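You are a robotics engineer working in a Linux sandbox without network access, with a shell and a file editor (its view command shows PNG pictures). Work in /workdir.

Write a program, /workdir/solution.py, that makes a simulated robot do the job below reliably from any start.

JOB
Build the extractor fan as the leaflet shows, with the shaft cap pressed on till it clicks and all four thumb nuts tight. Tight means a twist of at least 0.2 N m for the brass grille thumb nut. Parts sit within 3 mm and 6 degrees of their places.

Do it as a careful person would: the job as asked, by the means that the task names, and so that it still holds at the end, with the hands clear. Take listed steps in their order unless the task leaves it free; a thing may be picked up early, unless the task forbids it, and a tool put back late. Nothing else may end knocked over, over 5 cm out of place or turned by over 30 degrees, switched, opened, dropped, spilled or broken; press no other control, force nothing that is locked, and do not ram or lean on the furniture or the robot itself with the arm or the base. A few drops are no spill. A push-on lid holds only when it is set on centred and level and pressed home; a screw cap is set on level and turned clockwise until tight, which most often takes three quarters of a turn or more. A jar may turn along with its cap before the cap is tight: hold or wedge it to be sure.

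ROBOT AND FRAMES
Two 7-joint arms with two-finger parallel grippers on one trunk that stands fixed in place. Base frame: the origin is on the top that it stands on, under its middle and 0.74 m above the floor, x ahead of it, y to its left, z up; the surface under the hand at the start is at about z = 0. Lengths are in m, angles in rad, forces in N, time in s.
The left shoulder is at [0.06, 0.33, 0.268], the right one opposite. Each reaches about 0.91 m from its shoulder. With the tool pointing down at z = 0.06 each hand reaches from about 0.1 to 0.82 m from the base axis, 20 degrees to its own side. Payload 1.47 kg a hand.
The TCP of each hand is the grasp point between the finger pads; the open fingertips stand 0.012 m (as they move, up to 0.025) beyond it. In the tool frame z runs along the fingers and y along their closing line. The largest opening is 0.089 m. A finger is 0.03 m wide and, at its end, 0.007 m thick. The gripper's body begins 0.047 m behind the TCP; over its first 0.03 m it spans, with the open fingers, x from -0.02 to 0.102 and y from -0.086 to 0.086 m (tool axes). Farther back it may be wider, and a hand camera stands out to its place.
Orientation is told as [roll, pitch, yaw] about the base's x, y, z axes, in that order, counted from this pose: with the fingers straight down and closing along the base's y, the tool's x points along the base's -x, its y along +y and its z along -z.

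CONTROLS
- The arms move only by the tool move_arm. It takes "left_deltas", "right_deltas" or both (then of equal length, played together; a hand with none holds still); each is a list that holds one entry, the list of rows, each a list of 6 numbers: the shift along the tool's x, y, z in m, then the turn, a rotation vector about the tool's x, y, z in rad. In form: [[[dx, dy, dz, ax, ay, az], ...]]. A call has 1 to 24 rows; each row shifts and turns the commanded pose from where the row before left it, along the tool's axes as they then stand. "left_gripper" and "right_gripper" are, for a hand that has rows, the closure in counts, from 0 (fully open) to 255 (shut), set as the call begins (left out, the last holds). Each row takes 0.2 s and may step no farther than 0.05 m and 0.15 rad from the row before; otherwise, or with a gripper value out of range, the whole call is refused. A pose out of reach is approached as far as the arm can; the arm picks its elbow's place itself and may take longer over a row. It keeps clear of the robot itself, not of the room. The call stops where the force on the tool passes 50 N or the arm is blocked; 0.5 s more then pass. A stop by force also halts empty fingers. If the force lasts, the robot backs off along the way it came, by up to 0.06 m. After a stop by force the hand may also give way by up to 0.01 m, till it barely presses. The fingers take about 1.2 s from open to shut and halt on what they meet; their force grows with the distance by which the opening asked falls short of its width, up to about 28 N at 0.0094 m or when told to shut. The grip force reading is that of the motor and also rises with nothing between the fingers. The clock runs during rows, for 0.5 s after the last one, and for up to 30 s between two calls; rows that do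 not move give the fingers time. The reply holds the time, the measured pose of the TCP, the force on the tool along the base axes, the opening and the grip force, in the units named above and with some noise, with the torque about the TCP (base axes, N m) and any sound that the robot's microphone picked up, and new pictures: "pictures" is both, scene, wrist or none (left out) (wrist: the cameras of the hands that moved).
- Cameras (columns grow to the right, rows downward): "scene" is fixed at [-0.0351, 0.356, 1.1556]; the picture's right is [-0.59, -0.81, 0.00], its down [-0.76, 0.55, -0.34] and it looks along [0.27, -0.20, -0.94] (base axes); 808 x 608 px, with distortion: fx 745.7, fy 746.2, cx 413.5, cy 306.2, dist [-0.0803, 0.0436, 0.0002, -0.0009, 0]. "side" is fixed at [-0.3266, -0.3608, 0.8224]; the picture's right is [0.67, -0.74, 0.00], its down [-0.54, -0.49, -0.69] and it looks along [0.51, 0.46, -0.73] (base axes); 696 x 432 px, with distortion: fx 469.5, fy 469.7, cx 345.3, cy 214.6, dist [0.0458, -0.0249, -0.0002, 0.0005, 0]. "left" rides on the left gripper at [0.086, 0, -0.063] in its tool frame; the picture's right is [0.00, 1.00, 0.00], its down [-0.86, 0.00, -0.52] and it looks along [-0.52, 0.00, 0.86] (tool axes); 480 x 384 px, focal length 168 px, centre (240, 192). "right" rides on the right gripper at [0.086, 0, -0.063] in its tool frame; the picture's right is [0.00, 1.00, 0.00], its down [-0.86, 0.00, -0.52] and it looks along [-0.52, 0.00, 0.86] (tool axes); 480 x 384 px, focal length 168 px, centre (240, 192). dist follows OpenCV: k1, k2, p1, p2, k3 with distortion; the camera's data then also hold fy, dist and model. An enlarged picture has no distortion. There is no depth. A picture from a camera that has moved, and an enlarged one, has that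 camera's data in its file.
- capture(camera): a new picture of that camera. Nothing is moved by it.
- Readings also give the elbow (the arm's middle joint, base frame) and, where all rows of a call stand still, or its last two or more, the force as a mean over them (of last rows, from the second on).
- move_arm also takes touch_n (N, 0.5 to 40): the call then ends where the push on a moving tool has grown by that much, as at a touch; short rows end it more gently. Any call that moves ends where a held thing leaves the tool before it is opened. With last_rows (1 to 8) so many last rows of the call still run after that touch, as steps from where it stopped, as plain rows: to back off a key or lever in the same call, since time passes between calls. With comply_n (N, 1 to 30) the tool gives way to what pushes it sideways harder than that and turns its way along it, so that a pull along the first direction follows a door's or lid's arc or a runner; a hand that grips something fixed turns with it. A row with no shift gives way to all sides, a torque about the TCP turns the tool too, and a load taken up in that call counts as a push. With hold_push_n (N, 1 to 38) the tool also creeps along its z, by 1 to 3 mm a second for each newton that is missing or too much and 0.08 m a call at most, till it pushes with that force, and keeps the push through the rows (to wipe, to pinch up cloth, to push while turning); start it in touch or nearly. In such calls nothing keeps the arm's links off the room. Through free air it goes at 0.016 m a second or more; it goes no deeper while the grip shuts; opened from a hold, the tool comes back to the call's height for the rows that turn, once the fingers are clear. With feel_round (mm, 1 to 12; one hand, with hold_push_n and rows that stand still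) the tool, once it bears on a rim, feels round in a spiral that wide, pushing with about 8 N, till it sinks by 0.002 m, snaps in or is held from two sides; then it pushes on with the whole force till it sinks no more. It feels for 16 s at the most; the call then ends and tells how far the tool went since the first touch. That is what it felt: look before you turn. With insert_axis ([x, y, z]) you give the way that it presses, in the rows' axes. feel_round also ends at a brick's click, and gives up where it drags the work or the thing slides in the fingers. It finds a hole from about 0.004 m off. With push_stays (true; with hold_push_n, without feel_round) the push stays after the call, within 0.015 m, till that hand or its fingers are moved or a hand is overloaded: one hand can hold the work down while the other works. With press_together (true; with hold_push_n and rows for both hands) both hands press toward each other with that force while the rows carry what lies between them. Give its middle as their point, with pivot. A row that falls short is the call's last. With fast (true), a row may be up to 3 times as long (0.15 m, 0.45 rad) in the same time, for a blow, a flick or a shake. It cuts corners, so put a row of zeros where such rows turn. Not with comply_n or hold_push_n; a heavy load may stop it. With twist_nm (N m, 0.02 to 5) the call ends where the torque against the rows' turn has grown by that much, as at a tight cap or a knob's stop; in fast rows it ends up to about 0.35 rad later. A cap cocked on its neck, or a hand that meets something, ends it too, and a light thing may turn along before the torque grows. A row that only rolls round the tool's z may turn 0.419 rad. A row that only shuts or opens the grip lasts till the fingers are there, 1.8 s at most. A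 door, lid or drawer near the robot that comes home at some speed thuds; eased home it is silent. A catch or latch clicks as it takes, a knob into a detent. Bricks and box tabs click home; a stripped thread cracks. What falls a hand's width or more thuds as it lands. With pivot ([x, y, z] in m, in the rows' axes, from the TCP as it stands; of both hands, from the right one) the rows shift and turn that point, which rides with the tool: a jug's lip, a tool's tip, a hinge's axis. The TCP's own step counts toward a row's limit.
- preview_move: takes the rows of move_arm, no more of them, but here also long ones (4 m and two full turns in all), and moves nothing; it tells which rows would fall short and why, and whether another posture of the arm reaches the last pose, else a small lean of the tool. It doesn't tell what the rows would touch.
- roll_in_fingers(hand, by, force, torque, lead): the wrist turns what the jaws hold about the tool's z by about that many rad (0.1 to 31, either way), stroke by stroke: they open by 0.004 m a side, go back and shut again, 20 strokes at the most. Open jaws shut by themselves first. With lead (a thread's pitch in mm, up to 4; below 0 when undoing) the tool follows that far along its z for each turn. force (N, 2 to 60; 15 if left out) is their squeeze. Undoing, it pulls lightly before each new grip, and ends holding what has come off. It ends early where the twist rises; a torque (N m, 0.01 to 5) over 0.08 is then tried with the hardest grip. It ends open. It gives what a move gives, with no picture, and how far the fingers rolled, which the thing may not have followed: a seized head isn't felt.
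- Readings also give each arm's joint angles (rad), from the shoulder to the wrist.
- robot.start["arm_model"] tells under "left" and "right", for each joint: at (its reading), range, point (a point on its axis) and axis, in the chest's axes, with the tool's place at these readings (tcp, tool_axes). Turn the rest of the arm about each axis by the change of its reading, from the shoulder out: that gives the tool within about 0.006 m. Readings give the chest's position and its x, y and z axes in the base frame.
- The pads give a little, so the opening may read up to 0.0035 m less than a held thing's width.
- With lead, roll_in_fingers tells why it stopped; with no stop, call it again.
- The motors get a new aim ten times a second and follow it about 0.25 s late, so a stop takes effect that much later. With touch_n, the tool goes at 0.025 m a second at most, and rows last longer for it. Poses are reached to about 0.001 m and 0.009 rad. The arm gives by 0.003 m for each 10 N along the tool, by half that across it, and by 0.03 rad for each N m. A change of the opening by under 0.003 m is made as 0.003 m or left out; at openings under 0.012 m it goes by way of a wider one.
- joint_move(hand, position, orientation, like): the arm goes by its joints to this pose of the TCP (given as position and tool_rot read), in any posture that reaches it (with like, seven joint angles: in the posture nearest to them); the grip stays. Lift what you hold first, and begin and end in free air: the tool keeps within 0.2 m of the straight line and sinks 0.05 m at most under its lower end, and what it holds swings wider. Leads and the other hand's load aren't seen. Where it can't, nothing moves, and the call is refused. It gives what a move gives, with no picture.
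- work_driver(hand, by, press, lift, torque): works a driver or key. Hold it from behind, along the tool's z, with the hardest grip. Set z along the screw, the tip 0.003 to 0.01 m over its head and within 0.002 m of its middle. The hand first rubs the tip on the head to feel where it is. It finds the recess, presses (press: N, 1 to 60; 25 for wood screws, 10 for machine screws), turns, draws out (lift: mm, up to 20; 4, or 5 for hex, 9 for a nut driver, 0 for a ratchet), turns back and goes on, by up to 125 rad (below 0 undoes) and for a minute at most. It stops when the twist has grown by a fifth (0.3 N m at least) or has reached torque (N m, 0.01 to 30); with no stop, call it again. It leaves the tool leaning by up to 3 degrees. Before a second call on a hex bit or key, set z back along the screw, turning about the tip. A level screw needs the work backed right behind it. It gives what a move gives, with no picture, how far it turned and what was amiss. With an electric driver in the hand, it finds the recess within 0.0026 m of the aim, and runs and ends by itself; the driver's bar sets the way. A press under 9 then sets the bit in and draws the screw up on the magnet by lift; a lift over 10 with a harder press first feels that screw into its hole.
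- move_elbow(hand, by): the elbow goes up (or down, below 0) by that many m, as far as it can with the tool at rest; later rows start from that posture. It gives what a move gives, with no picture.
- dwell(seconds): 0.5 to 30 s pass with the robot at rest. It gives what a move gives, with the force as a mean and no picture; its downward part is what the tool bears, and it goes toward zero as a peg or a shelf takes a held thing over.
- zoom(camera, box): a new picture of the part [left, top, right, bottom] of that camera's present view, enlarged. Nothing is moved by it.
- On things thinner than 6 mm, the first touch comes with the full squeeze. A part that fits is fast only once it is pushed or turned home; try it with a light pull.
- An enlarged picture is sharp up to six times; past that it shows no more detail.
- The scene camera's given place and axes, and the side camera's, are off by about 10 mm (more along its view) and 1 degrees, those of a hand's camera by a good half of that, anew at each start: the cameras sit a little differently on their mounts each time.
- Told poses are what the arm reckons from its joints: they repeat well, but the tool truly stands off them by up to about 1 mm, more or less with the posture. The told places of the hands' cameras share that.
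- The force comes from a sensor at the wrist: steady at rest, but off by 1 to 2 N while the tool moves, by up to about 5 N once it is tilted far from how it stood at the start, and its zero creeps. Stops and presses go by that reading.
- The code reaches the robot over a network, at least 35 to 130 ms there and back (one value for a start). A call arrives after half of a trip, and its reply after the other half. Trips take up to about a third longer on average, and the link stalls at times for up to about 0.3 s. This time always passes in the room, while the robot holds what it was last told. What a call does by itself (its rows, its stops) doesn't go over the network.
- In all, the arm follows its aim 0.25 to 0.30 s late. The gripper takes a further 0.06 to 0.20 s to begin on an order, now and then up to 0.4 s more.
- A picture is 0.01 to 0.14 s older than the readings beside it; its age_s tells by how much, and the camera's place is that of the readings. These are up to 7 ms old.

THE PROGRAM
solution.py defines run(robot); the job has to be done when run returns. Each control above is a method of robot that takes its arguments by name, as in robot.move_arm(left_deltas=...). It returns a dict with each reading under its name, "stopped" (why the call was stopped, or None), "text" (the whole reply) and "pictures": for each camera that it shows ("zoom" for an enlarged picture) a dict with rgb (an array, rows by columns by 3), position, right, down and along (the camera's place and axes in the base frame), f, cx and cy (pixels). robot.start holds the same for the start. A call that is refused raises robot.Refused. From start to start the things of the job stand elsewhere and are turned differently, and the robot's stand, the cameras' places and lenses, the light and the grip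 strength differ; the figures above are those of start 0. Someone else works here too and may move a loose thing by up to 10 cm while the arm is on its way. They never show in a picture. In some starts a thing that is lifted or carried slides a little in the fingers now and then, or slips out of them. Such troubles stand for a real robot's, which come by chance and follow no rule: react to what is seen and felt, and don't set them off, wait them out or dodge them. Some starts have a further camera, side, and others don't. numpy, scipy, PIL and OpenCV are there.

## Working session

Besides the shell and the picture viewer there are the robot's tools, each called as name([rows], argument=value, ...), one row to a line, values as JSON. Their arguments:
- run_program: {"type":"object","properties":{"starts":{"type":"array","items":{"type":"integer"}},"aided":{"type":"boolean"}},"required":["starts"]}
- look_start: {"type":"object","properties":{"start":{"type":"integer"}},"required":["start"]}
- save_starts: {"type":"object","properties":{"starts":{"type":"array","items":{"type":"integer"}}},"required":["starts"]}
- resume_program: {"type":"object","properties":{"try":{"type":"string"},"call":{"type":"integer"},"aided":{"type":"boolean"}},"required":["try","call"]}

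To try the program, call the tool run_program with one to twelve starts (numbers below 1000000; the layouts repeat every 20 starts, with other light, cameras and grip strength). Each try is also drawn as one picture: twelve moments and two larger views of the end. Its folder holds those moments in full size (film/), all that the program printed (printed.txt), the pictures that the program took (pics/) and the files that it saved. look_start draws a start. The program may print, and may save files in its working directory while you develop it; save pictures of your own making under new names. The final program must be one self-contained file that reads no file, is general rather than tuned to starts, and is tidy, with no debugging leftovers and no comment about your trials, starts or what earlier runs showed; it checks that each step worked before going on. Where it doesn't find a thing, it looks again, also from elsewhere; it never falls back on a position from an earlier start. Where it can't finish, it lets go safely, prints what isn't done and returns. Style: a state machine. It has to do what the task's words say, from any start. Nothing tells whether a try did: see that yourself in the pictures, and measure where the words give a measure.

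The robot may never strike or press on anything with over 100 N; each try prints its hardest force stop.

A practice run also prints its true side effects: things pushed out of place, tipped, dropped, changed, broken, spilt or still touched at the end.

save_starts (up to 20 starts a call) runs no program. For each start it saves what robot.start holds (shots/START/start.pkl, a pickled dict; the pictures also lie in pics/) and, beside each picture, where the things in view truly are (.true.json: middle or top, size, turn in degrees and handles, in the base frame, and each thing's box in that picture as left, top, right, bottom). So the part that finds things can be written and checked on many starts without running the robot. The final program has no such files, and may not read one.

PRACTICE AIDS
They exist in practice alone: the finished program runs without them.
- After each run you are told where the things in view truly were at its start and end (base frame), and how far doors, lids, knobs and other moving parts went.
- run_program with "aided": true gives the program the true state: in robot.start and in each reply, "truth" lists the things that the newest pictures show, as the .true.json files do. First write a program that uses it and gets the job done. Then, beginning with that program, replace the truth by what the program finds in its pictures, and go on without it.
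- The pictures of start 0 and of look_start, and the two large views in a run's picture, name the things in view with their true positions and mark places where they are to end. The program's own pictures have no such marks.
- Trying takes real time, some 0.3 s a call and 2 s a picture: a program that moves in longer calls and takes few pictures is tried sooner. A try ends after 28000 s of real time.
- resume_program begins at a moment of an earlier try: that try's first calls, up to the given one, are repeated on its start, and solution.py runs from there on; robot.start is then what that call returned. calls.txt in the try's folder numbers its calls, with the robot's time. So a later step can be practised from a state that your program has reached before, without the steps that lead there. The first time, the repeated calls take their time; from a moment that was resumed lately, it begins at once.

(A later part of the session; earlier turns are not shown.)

```bash
cd /workdir
for s in 96 97; do grep -n "passed 50\|force on the tool passed\|50 N" runs/022_start$s/log.txt | cut -c1-260; done; echo; a=$(grep -n "upper arm on" runs/022_start84/log.txt | head -1 | cut -d: -f1); sed -n "$((a-14)),$((a+32))p" runs/022_start84/log.txt | grep -v "fit_held" | sed 's/, / /g; s/  */ /g; s/\b0\.\([0-9]\)/.\1/g' | cut -c1-230
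```

```text
76: 1578     #173 311.9 mo r [0.2325, -0.316, 0.0397] [0.215, 0.211, 1.59] F [0.3, 0.1, 0.6] T -0.01 w 0.0036 q  stops so far: 1, the hardest at 50 N stopped in row 5 (right hand): the force on the tool passed its limit at 50 N (the readings are from after the
77: 1579     #174 313.1 mo r [0.253, -0.2949, 0.1342] [0.213, 0.213, 1.59] F [0.0, -0.3, -0.4] T -0.01 w 0.0 q  stops so far: 1, the hardest at 50 N
82: 1590     #178 317.6 mo l [0.3461, 0.4555, 0.1521] [-0.302, -0.004, -0.784] F [0.2, 0.0, -0.2] T 0.01 w 0.0239 q  stops so far: 1, the hardest at 50 N
83: 1591     #179 319.0 jo l [0.4574, 0.3193, 0.1403] [-0.004, 0.005, -1.58] F [0.4, 0.1, -0.1] T 0.0 w 0.0239 q [-0.0, -0.1, 0.0, 2.4, 0.0, 0.8, 1.6] stops so far: 1, the hardest at 50 N
89: 1611     #187 325.4 mo l [0.4552, 0.3202, 0.1397] [0.005, -0.009, -1.576] F [0.0, 0.0, 0.2] T 0.0 w 0.0239 q  stops so far: 1, the hardest at 50 N
90: 1613     #188 329.0 mo l [0.4539, 0.3208, 0.0651] [0.002, 0.0, -1.585] F [0.1, 0.3, 0.1] T 0.01 w 0.0239 q  stops so far: 1, the hardest at 50 N
92: 1615     #190 330.8 mo l [0.4553, 0.3204, 0.0403] [-0.007, 0.004, -1.604] F [-0.1, 0.2, -0.1] T 0.0 w 0.0239 q  stops so far: 1, the hardest at 50 N
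94: 1617     #191 332.2 mo l [0.4553, 0.3203, 0.0403] [-0.007, 0.004, -1.604] F [0.3, 0.2, 0.0] T 0.0 w 0.0121 q  stops so far: 1, the hardest at 50 N
95: 1619     #192 333.9 mo l [0.4549, 0.3199, 0.2114] [-0.009, 0.004, -1.604] F [0.0, 0.1, -0.5] T 0.0 w 0.0121 q  stops so far: 1, the hardest at 50 N
99: 1621     #194 336.0 jo l [0.3307, 0.1104, 0.2119] [-0.005, 0.016, -1.559] F [0.0, 0.1, -0.5] T 0.0 w 0.0121 q [0.7, -0.4, 0.0, 2.5, -0.0, 1.1, 2.3] stops so far: 1, the hardest at 50 N
104: 1624     #197 337.4 mo l [0.3307, 0.1612, 0.211] [-0.009, 0.002, -1.555] F [0.1, -0.2, -0.6] T 0.0 w 0.0121 q  stops so far: 1, the hardest at 50 N
105: 1625     #198 338.8 mo l [0.3309, 0.1603, 0.0917] [-0.005, 0.003, -1.557] F [-0.1, 0.1, -0.6] T 0.0 w 0.0121 q  stops so far: 1, the hardest at 50 N
110: 1627     #200 340.2 mo l [0.3306, 0.1604, 0.0835] [-0.002, 0.011, -1.557] F [0.2, 0.0, -0.5] T 0.01 w 0.0121 q  stops so far: 1, the hardest at 50 N
112: 1628     #201 341.0 mo l [0.3302, 0.1595, 0.0792] [-0.01, 0.014, -1.557] F [0.3, -0.2, -0.4] T 0.01 w 0.0121 q  stops so far: 1, the hardest at 50 N
114: 1628     #202 341.8 mo l [0.3308, 0.1605, 0.0771] [-0.011, 0.014, -1.566] F [0.0, 0.0, -0.5] T 0.01 w 0.0121 q  stops so far: 1, the hardest at 50 N
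116: 1629     #203 342.9 mo l [0.3307, 0.1597, 0.0679] [-0.009, 0.014, -1.566] F [-0.2, -0.1, -0.4] T 0.01 w 0.0121 q  stops so far: 1, the hardest at 50 N
120: 1632     #205 344.8 mo l [0.3311, 0.1594, 0.0501] [-0.009, 0.012, -1.564] F [-0.3, 0.5, 0.6] T 0.02 w 0.0121 q  stops so far: 1, the hardest at 50 N stopped in row 4 (left hand): the force on the tool changed by as much as was asked; the commanded pose no
122: 1634     #206 346.0 mo l [0.3311, 0.1594, 0.0501] [-0.009, 0.012, -1.566] F [0.1, 0.0, -0.1] T 0.01 w 0.0239 q  stops so far: 1, the hardest at 50 N
123: 1635     #207 347.7 mo l [0.3312, 0.1601, 0.2162] [-0.009, 0.013, -1.564] F [-0.1, -0.1, -0.2] T 0.0 w 0.0239 q  stops so far: 1, the hardest at 50 N
131: 1638     #210 349.9 mo l [0.3313, 0.16, 0.216] [-0.009, 0.013, -1.564] F [0.0, -0.1, -0.2] T 0.0 w 0.0281 q  stops so far: 1, the hardest at 50 N
132: 1639     #211 351.0 jo l [0.3316, 0.1603, 0.2602] [-0.007, 0.013, -1.564] F [0.0, -0.1, -0.5] T 0.01 w 0.0281 q [0.6, -0.5, 0.0, 2.4, -0.0, 1.2, 2.1] stops so far: 1, the hardest at 50 N
133: 1639     #212 352.4 jo l [0.3838, 0.3316, 0.1363] [-0.002, -0.003, -1.571] F [-0.1, 0.2, -0.6] T 0.01 w 0.0281 q [-0.0, -0.4, 0.0, 2.7, 0.0, 0.8, 1.6] stops so far: 1, the hardest at 50 N
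139: 1654     #224 360.2 mo l [0.3824, 0.3321, 0.1364] [0.0, 0.0, -1.571] F [-0.1, 0.0, -0.4] T 0.01 w 0.0281 q  stops so far: 1, the hardest at 50 N
140: 1656     #225 363.8 mo l [0.3818, 0.3312, 0.062] [0.0, 0.0, -1.571] F [0.4, 0.0, -0.1] T 0.02 w 0.0281 q  stops so far: 1, the hardest at 50 N
142: 1657     #227 365.8 mo l [0.3811, 0.3313, 0.0361] [-0.002, 0.0, -1.571] F [0.1, 0.1, -0.1] T 0.01 w 0.0281 q  stops so far: 1, the hardest at 50 N
144: 1660     #228 367.2 mo l [0.3812, 0.3313, 0.0362] [-0.002, 0.0, -1.571] F [0.1, 0.0, 0.2] T 0.01 w 0.0112 q  stops so far: 1, the hardest at 50 N
145: 1662     #229 368.8 mo l [0.3813, 0.3309, 0.2094] [0.0, 0.0, -1.571] F [0.1, 0.1, 0.0] T 0.01 w 0.0112 q  stops so far: 1, the hardest at 50 N
149: 1665     #231 371.2 jo l [0.3884, 0.1697, 0.2079] [0.0, 0.0, -1.571] F [0.1, -0.1, -0.4] T 0.01 w 0.0112 q [0.4, -0.3, 0.0, 2.4, 0.0, 1.0, 2.0] stops so far: 1, the hardest at 50 N
154: 1667     #234 372.6 mo l [0.3881, 0.2189, 0.2077] [-0.002, 0.0, -1.571] F [-0.1, -0.5, -0.5] T 0.01 w 0.0112 q  stops so far: 1, the hardest at 50 N
159: 1671     #236 375.3 mo l [0.3891, 0.2173, 0.1858] [0.0, 0.0, -1.571] F [0.1, 0.1, -0.4] T 0.01 w 0.0112 q  stops so far: 1, the hardest at 50 N
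161: 1671     #237 376.1 mo l [0.3882, 0.2187, 0.1819] [-0.002, 0.0, -1.571] F [0.2, -0.1, -0.4] T 0.01 w 0.0112 q  stops so far: 1, the hardest at 50 N
163: 1672     #238 376.9 mo l [0.3875, 0.2191, 0.1792] [-0.002, 0.0, -1.571] F [0.1, -0.3, -0.2] T 0.01 w 0.0112 q  stops so far: 1, the hardest at 50 N
165: 1674     #239 378.1 mo l [0.3883, 0.2189, 0.1765] [-0.002, 0.0, -1.571] F [-0.1, 0.0, -0.3] T 0.01 w 0.0144 q  stops so far: 1, the hardest at 50 N stopped in row 2 (left hand): the force on the tool changed by as much as was asked; the commanded pose now
167: 1676     #240 379.3 mo l [0.3884, 0.2188, 0.1766] [-0.002, 0.0, -1.571] F [0.0, 0.0, -0.2] T 0.0 w 0.0148 q  stops so far: 1, the hardest at 50 N
168: 1677     #241 380.5 mo l [0.3874, 0.2191, 0.1746] [-0.002, 0.0, -1.571] F [0.0, -0.1, -0.4] T 0.01 w 0.0148 q  stops so far: 1, the hardest at 50 N
169: 1678     #242 381.7 mo l [0.388, 0.219, 0.1725] [-0.002, 0.0, -1.571] F [0.0, 0.0, -0.3] T 0.01 w 0.0148 q  stops so far: 1, the hardest at 50 N
170: 1679     #243 382.9 mo l [0.3883, 0.2189, 0.17] [-0.002, 0.0, -1.571] F [0.2, 0.0, -0.5] T 0.01 w 0.0148 q  stops so far: 1, the hardest at 50 N
171: 1681     #244 384.1 mo l [0.3886, 0.2188, 0.1679] [-0.002, 0.0, -1.571] F [0.1, 0.1, -0.4] T 0.01 w 0.0148 q  stops so far: 1, the hardest at 50 N
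172: 1682     #245 385.4 mo l [0.3874, 0.2192, 0.1679] [-0.002, 0.0, -1.571] F [0.1, -0.2, -0.2] T 0.01 w 0.0148 q  stops so far: 1, the hardest at 50 N
174: 1683     #246 386.2 mo l [0.3876, 0.2191, 0.1699] [-0.002, 0.0, -1.571] F [-0.1, -0.1, -0.3] T 0.01 w 0.0148 q  stops so far: 1, the hardest at 50 N
178: 1689     #248 389.1 mo l [0.3879, 0.219, 0.1164] [-0.002, 0.0, -1.571] F [-0.1, 0.1, -0.3] T 0.01 w 0.0148 q  stops so far: 1, the hardest at 50 N
180: 1691     #249 390.3 mo l [0.3877, 0.219, 0.1162] [-0.002, -0.003, -1.571] F [-0.1, 0.1, -0.1] T 0.02 w 0.0281 q  stops so far: 1, the hardest at 50 N
181: 1692     #250 391.6 mo l [0.3875, 0.2191, 0.2164] [-0.002, -0.003, -1.571] F [0.0, 0.1, 0.0] T 0.0 w 0.0281 q  stops so far: 1, the hardest at 50 N
189: 1695     #253 395.1 jo l [0.2857, -0.0059, 0.1363] [0.002, 0.001, -1.046] F [0.2, 0.2, -0.3] T 0.01 w 0.0281 q [-0.5, -0.5, 1.4, 2.4, 0.7, 1.0, 2.6] stops so far: 1, the hardest at 50 N
195: 1707     #261 401.3 mo l [0.2861, -0.0079, 0.1367] [0.0, 0.0, -1.049] F [0.1, 0.1, 0.0] T 0.01 w 0.0281 q  stops so far: 1, the hardest at 50 N
196: 1710     #262 404.9 mo l [0.2864, -0.0064, 0.061] [0.0, 0.0, -1.047] F [0.2, -0.3, 0.1] T 0.01 w 0.0281 q  stops so far: 1, the hardest at 50 N
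198: 1712     #264 406.1 mo l [0.2874, -0.0072, 0.1375] [0.002, -0.003, -1.047] F [0.2, -0.5, -0.3] T 0.0 w 0.0281 q  stops so far: 1, the hardest at 50 N
206: 1735     #273 418.6 jo l [0.17, 0.0419, 0.1276] [-0.002, 0.005, -0.264] F [0.1, -0.1, -0.3] T 0.01 w 0.0281 q [1.2, -0.4, 0.0, 2.7, 0.0, 0.8, -2.2] stops so far: 1, the hardest at 50 N
212: 1756     #285 427.5 mo l [0.1721, 0.0408, 0.1275] [-0.002, -0.005, -0.262] F [0.0, -0.2, -0.3] T 0.01 w 0.0281 q  stops so far: 1, the hardest at 50 N
213: 1759     #286 431.1 mo l [0.1718, 0.0412, 0.0528] [0.002, -0.002, -0.262] F [0.3, -0.1, -0.2] T 0.01 w 0.0281 q  stops so far: 1, the hardest at 50 N
215: 1761     #288 433.0 mo l [0.172, 0.0397, 0.0275] [0.0, -0.004, -0.262] F [0.0, -0.4, -0.1] T 0.02 w 0.0281 q  stops so far: 1, the hardest at 50 N
217: 1762     #289 434.4 mo l [0.1719, 0.0398, 0.0273] [0.0, -0.004, -0.262] F [0.0, -0.3, 0.0] T 0.01 w 0.0121 q  stops so far: 1, the hardest at 50 N
218: 1764     #290 436.1 mo l [0.1718, 0.0404, 0.2087] [0.002, -0.002, -0.262] F [0.1, -0.3, -0.4] T 0.01 w 0.0121 q  stops so far: 1, the hardest at 50 N
222: 1767     #292 437.9 jo l [0.3147, 0.0788, 0.2077] [0.004, -0.003, -0.517] F [0.1, 0.0, -0.6] T 0.01 w 0.0121 q [0.8, -0.4, -0.0, 2.5, -0.0, 1.0, -2.9] stops so far: 1, the hardest at 50 N
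227: 1770     #295 439.4 mo l [0.2715, 0.103, 0.2078] [0.005, 0.0, -0.517] F [0.1, 0.1, -0.5] T 0.0 w 0.0121 q  stops so far: 1, the hardest at 50 N
232: 1774     #297 441.4 mo l [0.2717, 0.1026, 0.1874] [-0.004, -0.009, -0.516] F [0.2, -0.3, -0.2] T 0.02 w 0.0121 q  stops so far: 1, the hardest at 50 N
234: 1775     #298 442.2 mo l [0.2711, 0.1035, 0.1828] [0.003, 0.002, -0.515] F [-0.1, -0.2, 0.0] T 0.02 w 0.0121 q  stops so far: 1, the hardest at 50 N
236: 1776     #299 443.2 mo l [0.2708, 0.1036, 0.1794] [-0.002, -0.004, -0.517] F [-0.3, -0.3, -0.5] T 0.01 w 0.0121 q  stops so far: 1, the hardest at 50 N
238: 1779     #300 444.3 mo l [0.2709, 0.1023, 0.1763] [-0.002, -0.005, -0.517] F [0.0, -0.2, -0.4] T 0.01 w 0.0151 q  stops so far: 1, the hardest at 50 N stopped in row 2 (left hand): the force on the tool changed by as much as was asked; the commanded pose 
240: 1780     #301 445.5 mo l [0.2711, 0.1023, 0.1765] [-0.002, -0.005, -0.515] F [0.2, -0.1, -0.4] T 0.0 w 0.0157 q  stops so far: 1, the hardest at 50 N
241: 1782     #302 446.7 mo l [0.2714, 0.1034, 0.1753] [-0.002, -0.005, -0.515] F [0.1, -0.2, -0.2] T 0.01 w 0.0157 q  stops so far: 1, the hardest at 50 N
242: 1783     #303 447.9 mo l [0.2708, 0.1025, 0.1724] [-0.002, -0.005, -0.517] F [-0.1, 0.0, 0.0] T 0.01 w 0.0157 q  stops so far: 1, the hardest at 50 N
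243: 1784     #304 449.1 mo l [0.271, 0.1026, 0.1703] [-0.002, -0.005, -0.517] F [0.2, 0.0, -0.3] T 0.01 w 0.0157 q  stops so far: 1, the hardest at 50 N
244: 1786     #305 450.4 mo l [0.2714, 0.1035, 0.1703] [-0.002, -0.005, -0.515] F [0.2, -0.1, -0.5] T 0.01 w 0.0157 q  stops so far: 1, the hardest at 50 N
248: 1790     #307 451.8 mo l [0.2709, 0.1032, 0.1638] [-0.002, -0.005, -0.517] F [0.6, -0.8, -0.6] T 0.01 w 0.0157 q  stops so far: 1, the hardest at 50 N stopped in row 3 (left hand): the force on the tool changed by as much as was asked; the commanded pose 
250: 1795     #308 453.0 mo l [0.271, 0.1032, 0.1638] [-0.002, -0.005, -0.515] F [0.3, -0.4, -0.7] T 0.0 w 0.0157 q  stops so far: 1, the hardest at 50 N
251: 1799     #309 454.2 mo l [0.271, 0.1034, 0.1629] [-0.002, -0.005, -0.515] F [0.5, -0.3, -0.4] T 0.01 w 0.0157 q  stops so far: 1, the hardest at 50 N
252: 1802     #310 455.4 mo l [0.2709, 0.1031, 0.1601] [-0.002, -0.005, -0.515] F [0.2, -0.4, -0.2] T 0.02 w 0.0157 q  stops so far: 1, the hardest at 50 N
253: 1805     #311 456.6 mo l [0.271, 0.1033, 0.1579] [-0.002, -0.005, -0.517] F [0.3, -0.5, -0.6] T 0.01 w 0.0157 q  stops so far: 1, the hardest at 50 N
254: 1808     #312 457.8 mo l [0.2708, 0.1032, 0.156] [-0.002, -0.005, -0.517] F [0.0, -0.5, -0.2] T 0.01 w 0.0157 q  stops so far: 1, the hardest at 50 N
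255: 1812     #313 459.0 mo l [0.271, 0.1031, 0.1539] [-0.002, -0.005, -0.517] F [0.3, -0.1, -0.2] T 0.01 w 0.0157 q  stops so far: 1, the hardest at 50 N
256: 1815     #314 460.2 mo l [0.2711, 0.1034, 0.1548] [-0.002, -0.005, -0.515] F [0.0, -0.1, -0.2] T 0.01 w 0.0157 q  stops so far: 1, the hardest at 50 N
258: 1818     #315 462.4 mo l [0.2713, 0.1028, 0.1157] [-0.002, -0.003, -0.516] F [0.0, -0.1, -0.2] T 0.01 w 0.0157 q  stops so far: 1, the hardest at 50 N
260: 1820     #316 463.6 mo l [0.2712, 0.1029, 0.1157] [-0.002, -0.005, -0.516] F [-0.1, 0.0, 0.0] T 0.01 w 0.0275 q  stops so far: 1, the hardest at 50 N
261: 1821     #317 464.9 mo l [0.2711, 0.1026, 0.2167] [-0.003, -0.007, -0.517] F [0.0, -0.3, -0.7] T 0.01 w 0.0275 q  stops so far: 1, the hardest at 50 N
269: 1830     #320 473.9 jo l [0.3148, -0.0327, 0.1368] [-0.002, 0.004, -1.574] F [-0.2, -0.2, -0.5] T 0.01 w 0.0275 q [0.8, 0.0, 0.1, 2.3, -0.0, 0.8, 2.5] stops so far: 1, the hardest at 50 N
275: 1838     #325 478.2 mo l [0.316, -0.033, 0.1366] [0.003, -0.003, -1.831] F [-0.1, -0.1, -0.4] T 0.01 w 0.0275 q  stops so far: 1, the hardest at 50 N
276: 1840     #326 481.8 mo l [0.3159, -0.0328, 0.0612] [0.0, -0.002, -1.831] F [0.1, -0.2, -0.1] T 0.01 w 0.0275 q  stops so far: 1, the hardest at 50 N
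278: 1842     #328 483.5 mo l [0.3166, -0.0331, 0.036] [-0.002, -0.009, -1.831] F [0.0, -0.2, -0.3] T 0.01 w 0.0275 q  stops so far: 1, the hardest at 50 N
280: 1844     #329 484.9 mo l [0.3165, -0.0332, 0.0361] [0.0, -0.009, -1.831] F [-0.1, -0.1, 0.1] T 0.01 w 0.0124 q  stops so far: 1, the hardest at 50 N
281: 1847     #330 486.8 mo l [0.3163, -0.0317, 0.2091] [0.004, -0.012, -1.831] F [0.1, -0.4, -0.5] T 0.0 w 0.0124 q  stops so far: 1, the hardest at 50 N
285: 1850     #332 488.8 jo l [0.2516, 0.1816, 0.2076] [-0.002, -0.016, -2.103] F [0.0, -0.3, -0.2] T 0.01 w 0.0124 q [0.6, -0.8, 0.0, 2.8, 0.0, 1.2, 1.7] stops so far: 1, the hardest at 50 N
290: 1852     #335 490.1 mo l [0.2774, 0.2249, 0.2086] [-0.003, -0.007, -2.103] F [0.1, -0.3, -0.3] T 0.0 w 0.0124 q  stops so far: 1, the hardest at 50 N
295: 1856     #337 492.2 mo l [0.2769, 0.2244, 0.1868] [0.007, -0.023, -2.103] F [0.0, -0.3, -0.6] T 0.0 w 0.0124 q  stops so far: 1, the hardest at 50 N
297: 1857     #338 493.0 mo l [0.2766, 0.2259, 0.1815] [0.0, -0.023, -2.103] F [0.0, -0.2, -0.2] T 0.01 w 0.0124 q  stops so far: 1, the hardest at 50 N
299: 1858     #339 493.8 mo l [0.277, 0.2257, 0.1794] [-0.002, -0.023, -2.103] F [0.3, -0.2, -0.3] T 0.01 w 0.0124 q  stops so far: 1, the hardest at 50 N
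301: 1861     #340 494.9 mo l [0.2771, 0.2258, 0.1775] [-0.002, -0.023, -2.103] F [-0.6, -0.1, -0.2] T 0.01 w 0.0121 q  stops so far: 1, the hardest at 50 N stopped in row 2 (left hand): the force on the tool changed by as much as was asked; the commanded pose
303: 1865     #341 496.1 mo l [0.2773, 0.2258, 0.1778] [0.0, -0.023, -2.103] F [0.0, -0.1, -0.1] T 0.01 w 0.0121 q  stops so far: 1, the hardest at 50 N
304: 1868     #342 497.3 mo l [0.2773, 0.2258, 0.1778] [-0.002, -0.024, -2.105] F [-2.1, 0.8, 4.3] T -0.01 w 0.0121 q  stops so far: 1, the hardest at 50 N
305: 1872     #343 498.5 mo l [0.277, 0.2257, 0.1775] [0.0, -0.019, -2.105] F [-3.3, 1.5, 6.5] T -0.02 w 0.0121 q  stops so far: 1, the hardest at 50 N
306: 1876     #344 499.7 mo l [0.2767, 0.2257, 0.1774] [0.004, -0.02, -2.105] F [-2.2, 1.2, 7.7] T 0.0 w 0.0121 q  stops so far: 1, the hardest at 50 N
307: 1880     #345 500.9 mo l [0.2766, 0.2257, 0.1771] [-0.002, -0.021, -2.105] F [-5.9, 2.5, 11.0] T -0.04 w 0.0121 q  stops so far: 1, the hardest at 50 N
< truncated lines 94-1075 >
... so far: 1, the hardest at 50 N
1243: 3811     #870 1261.0 mo r [0.223, 0.2188, 0.1675] [0.002, -0.004, -0.721] F [0.2, 1.4, 0.1] T -0.01 w 0.0244 q  stops so far: 1, the hardest at 50 N
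1245: 3818     #871 1262.2 mo r [0.223, 0.2189, 0.1675] [0.002, -0.001, -0.801] F [-2.0, 1.1, 0.2] T -0.01 w 0.024 q  stops so far: 1, the hardest at 50 N
1247: 3828     #872 1263.3 mo r [0.2233, 0.2184, 0.1675] [0.007, 0.002, -0.873] F [-0.2, 0.0, 0.3] T 0.3 w 0.0236 q  stops so far: 1, the hardest at 50 N
1249: 3837     #873 1264.5 mo r [0.2233, 0.2184, 0.1675] [0.005, 0.002, -0.953] F [0.2, 0.4, 0.4] T 0.21 w 0.024 q  stops so far: 1, the hardest at 50 N
1251: 3847     #874 1265.7 mo r [0.2232, 0.2185, 0.1675] [0.003, 0.002, -1.03] F [0.2, 0.5, 0.3] T 0.44 w 0.024 q  stops so far: 1, the hardest at 50 N
1253: 3852     #875 1266.8 mo r [0.2232, 0.2185, 0.1674] [0.004, 0.002, -1.04] F [-0.4, 0.4, -0.1] T 0.01 w 0.034 q  stops so far: 1, the hardest at 50 N
1254: 3853     #876 1268.0 mo r [0.2232, 0.2183, 0.2161] [0.004, 0.002, -1.038] F [-0.1, 0.6, 0.4] T 0.02 w 0.034 q  stops so far: 1, the hardest at 50 N
1263: 3858     #879 1271.9 jo r [0.4834, -0.3301, 0.4774] [0.066, 0.061, -2.274] F [-0.3, 0.7, 0.3] T 0.0 w 0.034 q [0.0, -0.2, -0.0, 1.5, 0.0, 1.7, -0.9] stops so far: 1, the hardest at 50 N
1264: 3861     #880 1275.9 jo l [0.1835, 0.4293, 0.2599] [0.002, -0.452, -2.616] F [0.9, -0.2, 0.6] T -0.04 w 0.0364 q [-0.6, -0.7, -0.0, 2.5, -0.0, 1.8, -0.1] stops so far: 1, the hardest at 50 N
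1265: 3862     #881 1277.1 jo l [0.1837, 0.4294, 0.1305] [0.0, -0.454, -2.62] F [0.7, -0.2, 0.4] T -0.04 w 0.0364 q [-0.6, -0.6, -0.0, 2.8, -0.1, 1.3, -0.1] stops so far: 1, the hardest at 50 N
1271: 3864     #884 1278.8 mo l [0.1824, 0.4274, 0.131] [0.0, -0.442, -2.618] F [0.5, -0.2, 0.6] T -0.03 w 0.0364 q  stops so far: 1, the hardest at 50 N
1272: 3867     #885 1282.4 mo l [0.1545, 0.4114, 0.0636] [0.0, -0.445, -2.618] F [1.1, -0.2, 0.4] T -0.04 w 0.0364 q  stops so far: 1, the hardest at 50 N
1274: 3868     #887 1284.0 mo l [0.1457, 0.4065, 0.0412] [0.002, -0.457, -2.62] F [1.0, -0.1, 0.6] T -0.04 w 0.0364 q  stops so far: 1, the hardest at 50 N
1276: 3873     #888 1285.4 mo l [0.1457, 0.4065, 0.0412] [0.0, -0.457, -2.618] F [0.9, -0.2, 0.5] T -0.04 w 0.0256 q  stops so far: 1, the hardest at 50 N
1277: 3876     #889 1287.0 mo l [0.1452, 0.4066, 0.213] [0.002, -0.457, -2.62] F [1.0, 0.0, -0.1] T -0.05 w 0.0256 q  stops so far: 1, the hardest at 50 N
1281: 3881     #891 1290.3 jo l [0.4067, 0.5149, 0.1603] [0.002, -0.466, -2.619] F [1.3, -0.2, 0.3] T -0.06 w 0.0256 q [-0.5, 0.2, 0.0, 2.0, 0.0, 1.4, 0.0] stops so far: 1, the hardest at 50 N
1282: 3882     #892 1291.5 mo l [0.4072, 0.5149, 0.0715] [0.002, -0.466, -2.618] F [1.2, 0.1, 0.3] T -0.04 w 0.0256 q  stops so far: 1, the hardest at 50 N
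1283: 3891     #893 1294.6 mo l [0.4084, 0.5146, 0.0413] [-0.007, -0.461, -2.617] F [1.4, 0.0, 0.7] T -0.05 w 0.0256 q  stops so far: 1, the hardest at 50 N stopped in row 7 (left hand): the force on the tool changed by as much as was asked; the commanded pose
1285: 3894     #894 1295.8 mo l [0.4084, 0.5146, 0.0412] [-0.007, -0.461, -2.617] F [1.2, 0.1, 0.6] T -0.04 w 0.0364 q  stops so far: 1, the hardest at 50 N
1286: 3895     #895 1297.5 mo l [0.4089, 0.5142, 0.2164] [-0.007, -0.459, -2.617] F [0.8, 0.0, 0.6] T -0.03 w 0.0364 q  stops so far: 1, the hardest at 50 N
1288: 3897     #896 1299.3 jo l [0.4086, 0.5166, 0.1382] [0.007, -0.002, -2.62] F [0.6, 0.1, 0.9] T -0.01 w 0.0364 q [-0.5, -0.1, -0.0, 2.4, 0.0, 0.8, 0.0] stops so far: 1, the hardest at 50 N
1294: 3899     #899 1300.5 mo l [0.4085, 0.5156, 0.1383] [0.0, 0.005, -2.62] F [0.7, 0.2, 0.7] T 0.0 w 0.0364 q  stops so far: 1, the hardest at 50 N
1295: 3902     #900 1304.1 mo l [0.4093, 0.5158, 0.0624] [0.0, 0.002, -2.611] F [0.6, 0.2, 0.8] T 0.01 w 0.0364 q  stops so far: 1, the hardest at 50 N
1297: 3903     #902 1305.8 mo l [0.4095, 0.5159, 0.0383] [0.0, 0.0, -2.62] F [0.8, -0.1, 0.7] T -0.01 w 0.0364 q  stops so far: 1, the hardest at 50 N
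1299: 3908     #903 1307.2 mo l [0.4093, 0.5158, 0.0381] [0.0, 0.0, -2.62] F [0.7, -0.2, 0.8] T 0.0 w 0.0256 q  stops so far: 1, the hardest at 50 N
1300: 3911     #904 1308.7 mo l [0.4089, 0.5156, 0.2105] [0.0, 0.002, -2.62] F [0.8, -0.2, 0.2] T -0.01 w 0.0256 q  stops so far: 1, the hardest at 50 N
1304: 3916     #906 1312.0 jo l [0.2962, 0.0764, 0.2098] [0.0, -0.002, -2.604] F [0.8, -0.1, 0.5] T -0.01 w 0.0256 q [0.8, -0.4, 0.0, 2.5, 0.0, 1.1, 1.3] stops so far: 1, the hardest at 50 N
1310: 3919     #909 1314.1 mo l [0.3364, 0.1005, 0.2104] [0.0, -0.002, -2.604] F [0.7, -0.1, 0.4] T 0.0 w 0.0256 q  stops so far: 1, the hardest at 50 N
1316: 3922     #911 1316.1 mo l [0.3377, 0.1014, 0.1867] [0.01, -0.003, -2.604] F [0.6, 0.0, 0.3] T -0.01 w 0.0256 q  stops so far: 1, the hardest at 50 N
1318: 3923     #912 1316.8 mo l [0.3373, 0.1002, 0.1849] [0.005, -0.009, -2.604] F [0.7, -0.1, 0.2] T 0.0 w 0.0256 q  stops so far: 1, the hardest at 50 N
1320: 3924     #913 1317.6 mo l [0.3372, 0.1014, 0.1808] [0.003, 0.003, -2.604] F [1.0, -0.1, 0.4] T -0.02 w 0.0256 q  stops so far: 1, the hardest at 50 N
1322: 3927     #914 1318.6 mo l [0.3371, 0.1009, 0.1726] [0.003, 0.003, -2.604] F [1.1, -0.9, 1.1] T -0.02 w 0.0256 q  stops so far: 1, the hardest at 50 N
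1326: 3931     #916 1319.8 mo l [0.3369, 0.1008, 0.1716] [0.003, 0.003, -2.604] F [0.6, -0.2, 0.7] T 0.0 w 0.0364 q  stops so far: 1, the hardest at 50 N
1327: 3931     #917 1320.8 mo l [0.3368, 0.1016, 0.2161] [0.005, 0.003, -2.604] F [0.7, -0.1, 0.6] T -0.01 w 0.0364 q  stops so far: 1, the hardest at 50 N
1336: 3934     #920 1322.7 mo l [0.3369, 0.1015, 0.216] [0.003, 0.003, -2.604] F [0.8, -0.3, 0.6] T -0.02 w 0.0335 q  stops so far: 1, the hardest at 50 N
1337: 3935     #921 1323.7 jo l [0.3359, 0.1004, 0.2161] [-0.001, -0.004, -2.618] F [0.8, -0.2, 0.9] T -0.01 w 0.0335 q [0.7, -0.4, -0.0, 2.4, -0.0, 1.1, 1.2] stops so far: 1, the hardest at 50 N
1338: 3936     #922 1326.3 mo l [0.3372, 0.101, 0.1678] [0.002, 0.002, -2.616] F [1.1, 0.0, 0.8] T 0.0 w 0.0335 q  stops so far: 1, the hardest at 50 N
1340: 3938     #923 1327.9 mo l [0.3358, 0.1014, 0.168] [0.003, 0.002, -1.316] F [0.7, 0.0, 0.7] T 0.0 w 0.0335 q  stops so far: 1, the hardest at 50 N
1342: 3963     #924 1333.0 mo l [0.3362, 0.1009, 0.1672] [-0.002, -0.004, -0.535] F [0.1, 0.2, 3.0] T 0.01 w 0.0236 q  stops so far: 1, the hardest at 50 N
1344: 3968     #925 1337.2 mo l [0.3364, 0.1005, 0.1677] [0.006, 0.002, -1.463] F [0.0, -0.4, 0.8] T 0.0 w 0.0335 q  stops so far: 1, the hardest at 50 N
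1346: 3996     #926 1342.5 mo l [0.3369, 0.1002, 0.1676] [-0.002, -0.005, -0.431] F [1.4, -0.7, 1.0] T -0.03 w 0.024 q  stops so far: 1, the hardest at 50 N
1348: 4002     #927 1346.9 mo l [0.3368, 0.1009, 0.1685] [0.002, 0.0, -0.97] F [0.9, -0.1, 1.0] T -0.01 w 0.0335 q  stops so far: 1, the hardest at 50 N
1350: 4031     #928 1352.0 mo l [0.3372, 0.1004, 0.1679] [-0.002, -0.01, -0.442] F [3.1, -2.6, 1.0] T 0.02 w 0.0236 q  stops so far: 1, the hardest at 50 N
1352: 4038     #929 1356.8 mo l [0.3359, 0.1016, 0.1665] [0.005, 0.002, -1.17] F [0.8, -0.1, 0.9] T -0.01 w 0.0335 q  stops so far: 1, the hardest at 50 N
1354: 4065     #930 1362.4 mo l [0.3363, 0.1017, 0.1657] [0.0, -0.002, -0.387] F [1.9, 2.1, 1.1] T 0.01 w 0.0236 q  stops so far: 1, the hardest at 50 N
1356: 4072     #931 1366.2 mo l [0.3368, 0.1001, 0.1695] [0.002, -0.004, -1.567] F [0.9, -0.3, 1.2] T -0.01 w 0.0335 q  stops so far: 1, the hardest at 50 N
1358: 4101     #932 1371.5 mo l [0.3383, 0.0996, 0.169] [0.002, -0.007, -0.539] F [6.9, -1.8, 3.3] T 0.01 w 0.0256 q  stops so far: 1, the hardest at 50 N
1360: 4113     #933 1376.5 mo l [0.3341, 0.1019, 0.1657] [0.002, -0.002, -1.066] F [0.6, -0.3, 1.2] T -0.01 w 0.0344 q  stops so far: 1, the hardest at 50 N
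1362: 4145     #934 1381.8 mo l [0.3361, 0.1017, 0.1647] [0.004, 0.0, -0.54] F [-0.7, 2.5, -1.8] T 0.02 w 0.0236 q  stops so far: 1, the hardest at 50 N
1364: 4155     #935 1386.5 mo l [0.3362, 0.0996, 0.1695] [0.005, 0.0, -1.265] F [0.5, -0.5, 1.0] T -0.02 w 0.0335 q  stops so far: 1, the hardest at 50 N
1366: 4164     #936 1388.4 mo l [0.337, 0.1001, 0.1694] [0.007, 0.002, -1.955] F [-1.2, -1.8, 4.8] T 0.01 w 0.0236 q  stops so far: 1, the hardest at 50 N
1368: 4199     #937 1393.8 mo l [0.3376, 0.1006, 0.1689] [-0.004, 0.002, 1.037] F [1.1, 0.9, 7.2] T 0.01 w 0.0236 q  stops so far: 1, the hardest at 50 N
1370: 4208     #938 1397.4 mo l [0.336, 0.1015, 0.165] [0.0, -0.003, -1.395] F [0.7, 0.1, 1.1] T -0.01 w 0.034 q  stops so far: 1, the hardest at 50 N
1372: 4209     #939 1398.6 mo l [0.3363, 0.1007, 0.1672] [0.0, -0.002, -1.4] F [1.0, -0.1, 1.0] T -0.01 w 0.034 q  stops so far: 1, the hardest at 50 N
1374: 4224     #940 1401.8 mo l [0.3375, 0.1008, 0.1672] [0.005, 0.002, -2.176] F [2.6, -0.2, 1.1] T -0.12 w 0.0236 q  stops so far: 1, the hardest at 50 N stopped in row 8 (left hand): the torque grew by the amount asked; the commanded pose is now the measure
1376: 4232     #941 1403.0 mo l [0.3375, 0.1007, 0.1672] [0.003, 0.002, -2.248] F [1.4, -0.7, 1.0] T 0.03 w 0.0236 q  stops so far: 1, the hardest at 50 N
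1378: 4239     #942 1404.1 mo l [0.3376, 0.1008, 0.1672] [0.004, 0.002, -2.321] F [1.0, -0.1, 1.0] T 0.26 w 0.0236 q  stops so far: 1, the hardest at 50 N
1380: 4247     #943 1405.3 mo l [0.3375, 0.1008, 0.1672] [0.005, 0.003, -2.403] F [3.4, -0.5, 1.3] T 0.28 w 0.0236 q  stops so far: 1, the hardest at 50 N
1382: 4251     #944 1406.5 mo l [0.3375, 0.1008, 0.1671] [0.005, 0.004, -2.412] F [0.8, 0.1, 1.1] T 0.0 w 0.034 q  stops so far: 1, the hardest at 50 N
1383: 4252     #945 1407.4 mo l [0.3366, 0.1013, 0.2167] [0.007, 0.004, -2.412] F [0.9, 0.0, 0.9] T 0.0 w 0.034 q  stops so far: 1, the hardest at 50 N
1392: 4254     #948 1408.8 mo l [0.3378, 0.1004, 0.2464] [0.007, 0.004, -2.412] F [0.7, -0.2, 0.9] T -0.01 w 0.034 q  stops so far: 1, the hardest at 50 N
1393: 4256     #949 1410.9 jo l [0.4577, 0.4762, 0.4775] [0.092, 0.014, -1.4] F [0.8, 0.0, 0.9] T 0.0 w 0.034 q [-0.3, -0.2, -0.0, 1.5, 0.0, 1.7, 1.4] stops so far: 1, the hardest at 50 N

 1115 == approach grommet t=403.8 call=280
 1145 refit right grommet[ .1531 -.1529 .007 ] t1.57 y0.80 -> grommet[ .1455 -.1437 .007 ] t1.56 y0.78
 1186 pick right grommet[ .1455 -.1437 .007 ] t1.56 y0.78 pitch 1.5 pinch [-11. -0. 21.5] False
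 1186 == grip grommet t=403.8 call=287
 1192 #288 420.4 mo r [.1352 -.1328 .1274] [-.004 -.084 -.782] F [.0 .3 -.3] T -.01 w .0276 q 
 1194 #289 424.0 mo r [.1391 -.1384 .0529] [.003 -.077 -.783] F [.1 -.1 -.4] T .0 w .0276 q 
 1194 fit grip grommet[ .1456 -.1442 .0072] t1.57 y0.79 s0.88 moved [ 0. -.5 .1] err[ .8 -.5 .2] tilt 90/90
 1195 #291 425.9 mo r [.1412 -.1386 .0274] [.005 -.077 -.783] F [-.1 .0 -.2] T .0 w .0276 q 
 1195 touch right P[ .1409 -.1396 .0278] -> .0000
 1197 #292 427.4 mo r [.1413 -.1387 .0275] [.002 -.076 -.782] F [-.1 .1 -.2] T -.01 w .0115 q 
 1199 #293 429.0 mo r [.1418 -.1394 .2093] [.002 -.077 -.784] F [-.1 .1 -.3] T -.01 w .0115 q 
 1199 in hand True [-1.2 .1 0. ] [-134.2 2.7 9.6] err[ .8 -.4 -.8] tilt 90/90
 1199 == set_down grommet t=429.0 call=294
 1207 #295 433.1 jo r [.1783 -.1235 .2276] [.004 .155 -1.608] F [.0 -.2 -.3] T -.01 w .0115 q [1.7 -1.2 -.6 2.8 -.5 1.4 .0] the right upper arm leant on something up to 235 N hardest press of base trunk or arm so far: 233 N stops 
 1207 !! Setback('the right arm was stopped on its way: stopped (right hand): the arm was blocked (upper arm on something outside); the commanded pose is now the measured one')
 1207 PRINT SET_DOWN: the right arm was stopped on its way: stopped (right hand): the arm was blocked (upper arm on something outside); the commanded pose is now the measured one
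 1207 == recover grommet t=433.1 call=295
 1208 in hand True [.2 0. .3] [-.2 3.3 -.9] err[-.1 -.5 -.2] tilt 73/103
 1208 == set_down grommet t=433.1 call=296
 1215 #297 436.5 jo r [.1903 -.1136 .2286] [.001 .215 -1.834] F [.2 -.1 -.3] T .0 w .0115 q [1.7 -1.2 -.5 2.8 -.6 1.3 .2] the right upper arm leant on something up to 201 N hardest press of base trunk or arm so far: 233 N stops so
 1215 !! Setback('the right arm was stopped on its way: stopped (right hand): the arm was blocked (upper arm on something outside); the commanded pose is now the measured one')
 1215 PRINT SET_DOWN: the right arm was stopped on its way: stopped (right hand): the arm was blocked (upper arm on something outside); the commanded pose is now the measured one
 1215 == recover grommet t=436.5 call=297
 1216 in hand True [-.4 .4 -.2] [-.2 -1.3 -.6] err[-.6 -1.4 -.8] tilt 71/107
 1216 == set_down grommet t=436.5 call=298
 1223 #299 440.0 jo r [.2051 -.1052 .2333] [.002 .288 -2.063] F [.0 -.2 -.1] T .0 w .0115 q [1.6 -1.2 -.5 2.8 -.6 1.2 .4] the right forearm leant on something up to 62 N hardest press of base trunk or arm so far: 233 N stops so fa
 1223 !! Setback('the right arm was stopped on its way: stopped (right hand): the arm was blocked (forearm on something outside); the commanded pose is now the measured one')
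 1223 PRINT SET_DOWN: the right arm was stopped on its way: stopped (right hand): the arm was blocked (forearm on something outside); the commanded pose is now the measured one
 1223 == recover grommet t=440.0 call=299
 1224 in hand True [ 0. -.3 -0. ] [ 0. -.2 1. ] err[-.8 -.7 -.6] tilt 67/111
 1224 == set_down grommet t=440.0 call=300
 1230 #301 443.4 jo r [.2178 -.0971 .2352] [-.003 .351 -2.267] F [.0 -.3 .0] T .0 w .0115 q [1.6 -1.2 -.5 2.8 -.6 1.1 .6] the right forearm leant on something up to 60 N hardest press of base trunk or arm so far: 233 N stops so fa
 1230 !! Setback('the right arm was stopped on its way: stopped (right hand): the arm was blocked (forearm on something outside); the commanded pose is now the measured one')
 1230 PRINT SET_DOWN: the right arm was stopped on its way: stopped (right hand): the arm was blocked (forearm on something outside); the commanded pose is now the measured one
 1230 == recover grommet t=443.4 call=301
 1231 in hand True [ .2 .1 -.1] [ .2 -.7 .5] err[-0. -.6 -1. ] tilt 64/114
 1231 == set_down grommet t=443.4 call=302
 1240 #303 447.7 jo r [.2079 -.0568 .1568] [-.005 1.168 2.091] F [.3 .5 -.6] T -.06 w .0115 q [1.5 .3 .0 2.1 -.5 1.8 2.8] hardest press of base trunk or arm so far: 233 N stops so far: 4
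 1242 #304 449.0 mo r [.2073 -.0562 .0666] [-.002 1.166 2.093] F [.0 .8 -.5] T -.05 w .0115 q hardest press of base trunk or arm so far: 233 N stops so far: 4
 1244 #305 450.8 mo r [.2081 -.0579 .0371] [.002 1.166 2.095] F [-.2 .7 -.6] T -.02 w .0115 q hardest press of base trunk or arm so far: 233 N stops so far: 4
 1244 touch right P[ .2077 -.0569 .0369] 3 -> .0000
 1246 #306 452.1 mo r [.2078 -.0577 .0373] [.002 1.166 2.096] F [.0 .5 -.7] T -.02 w .0276 q hardest press of base trunk or arm so far: 233 N stops so far: 4
```

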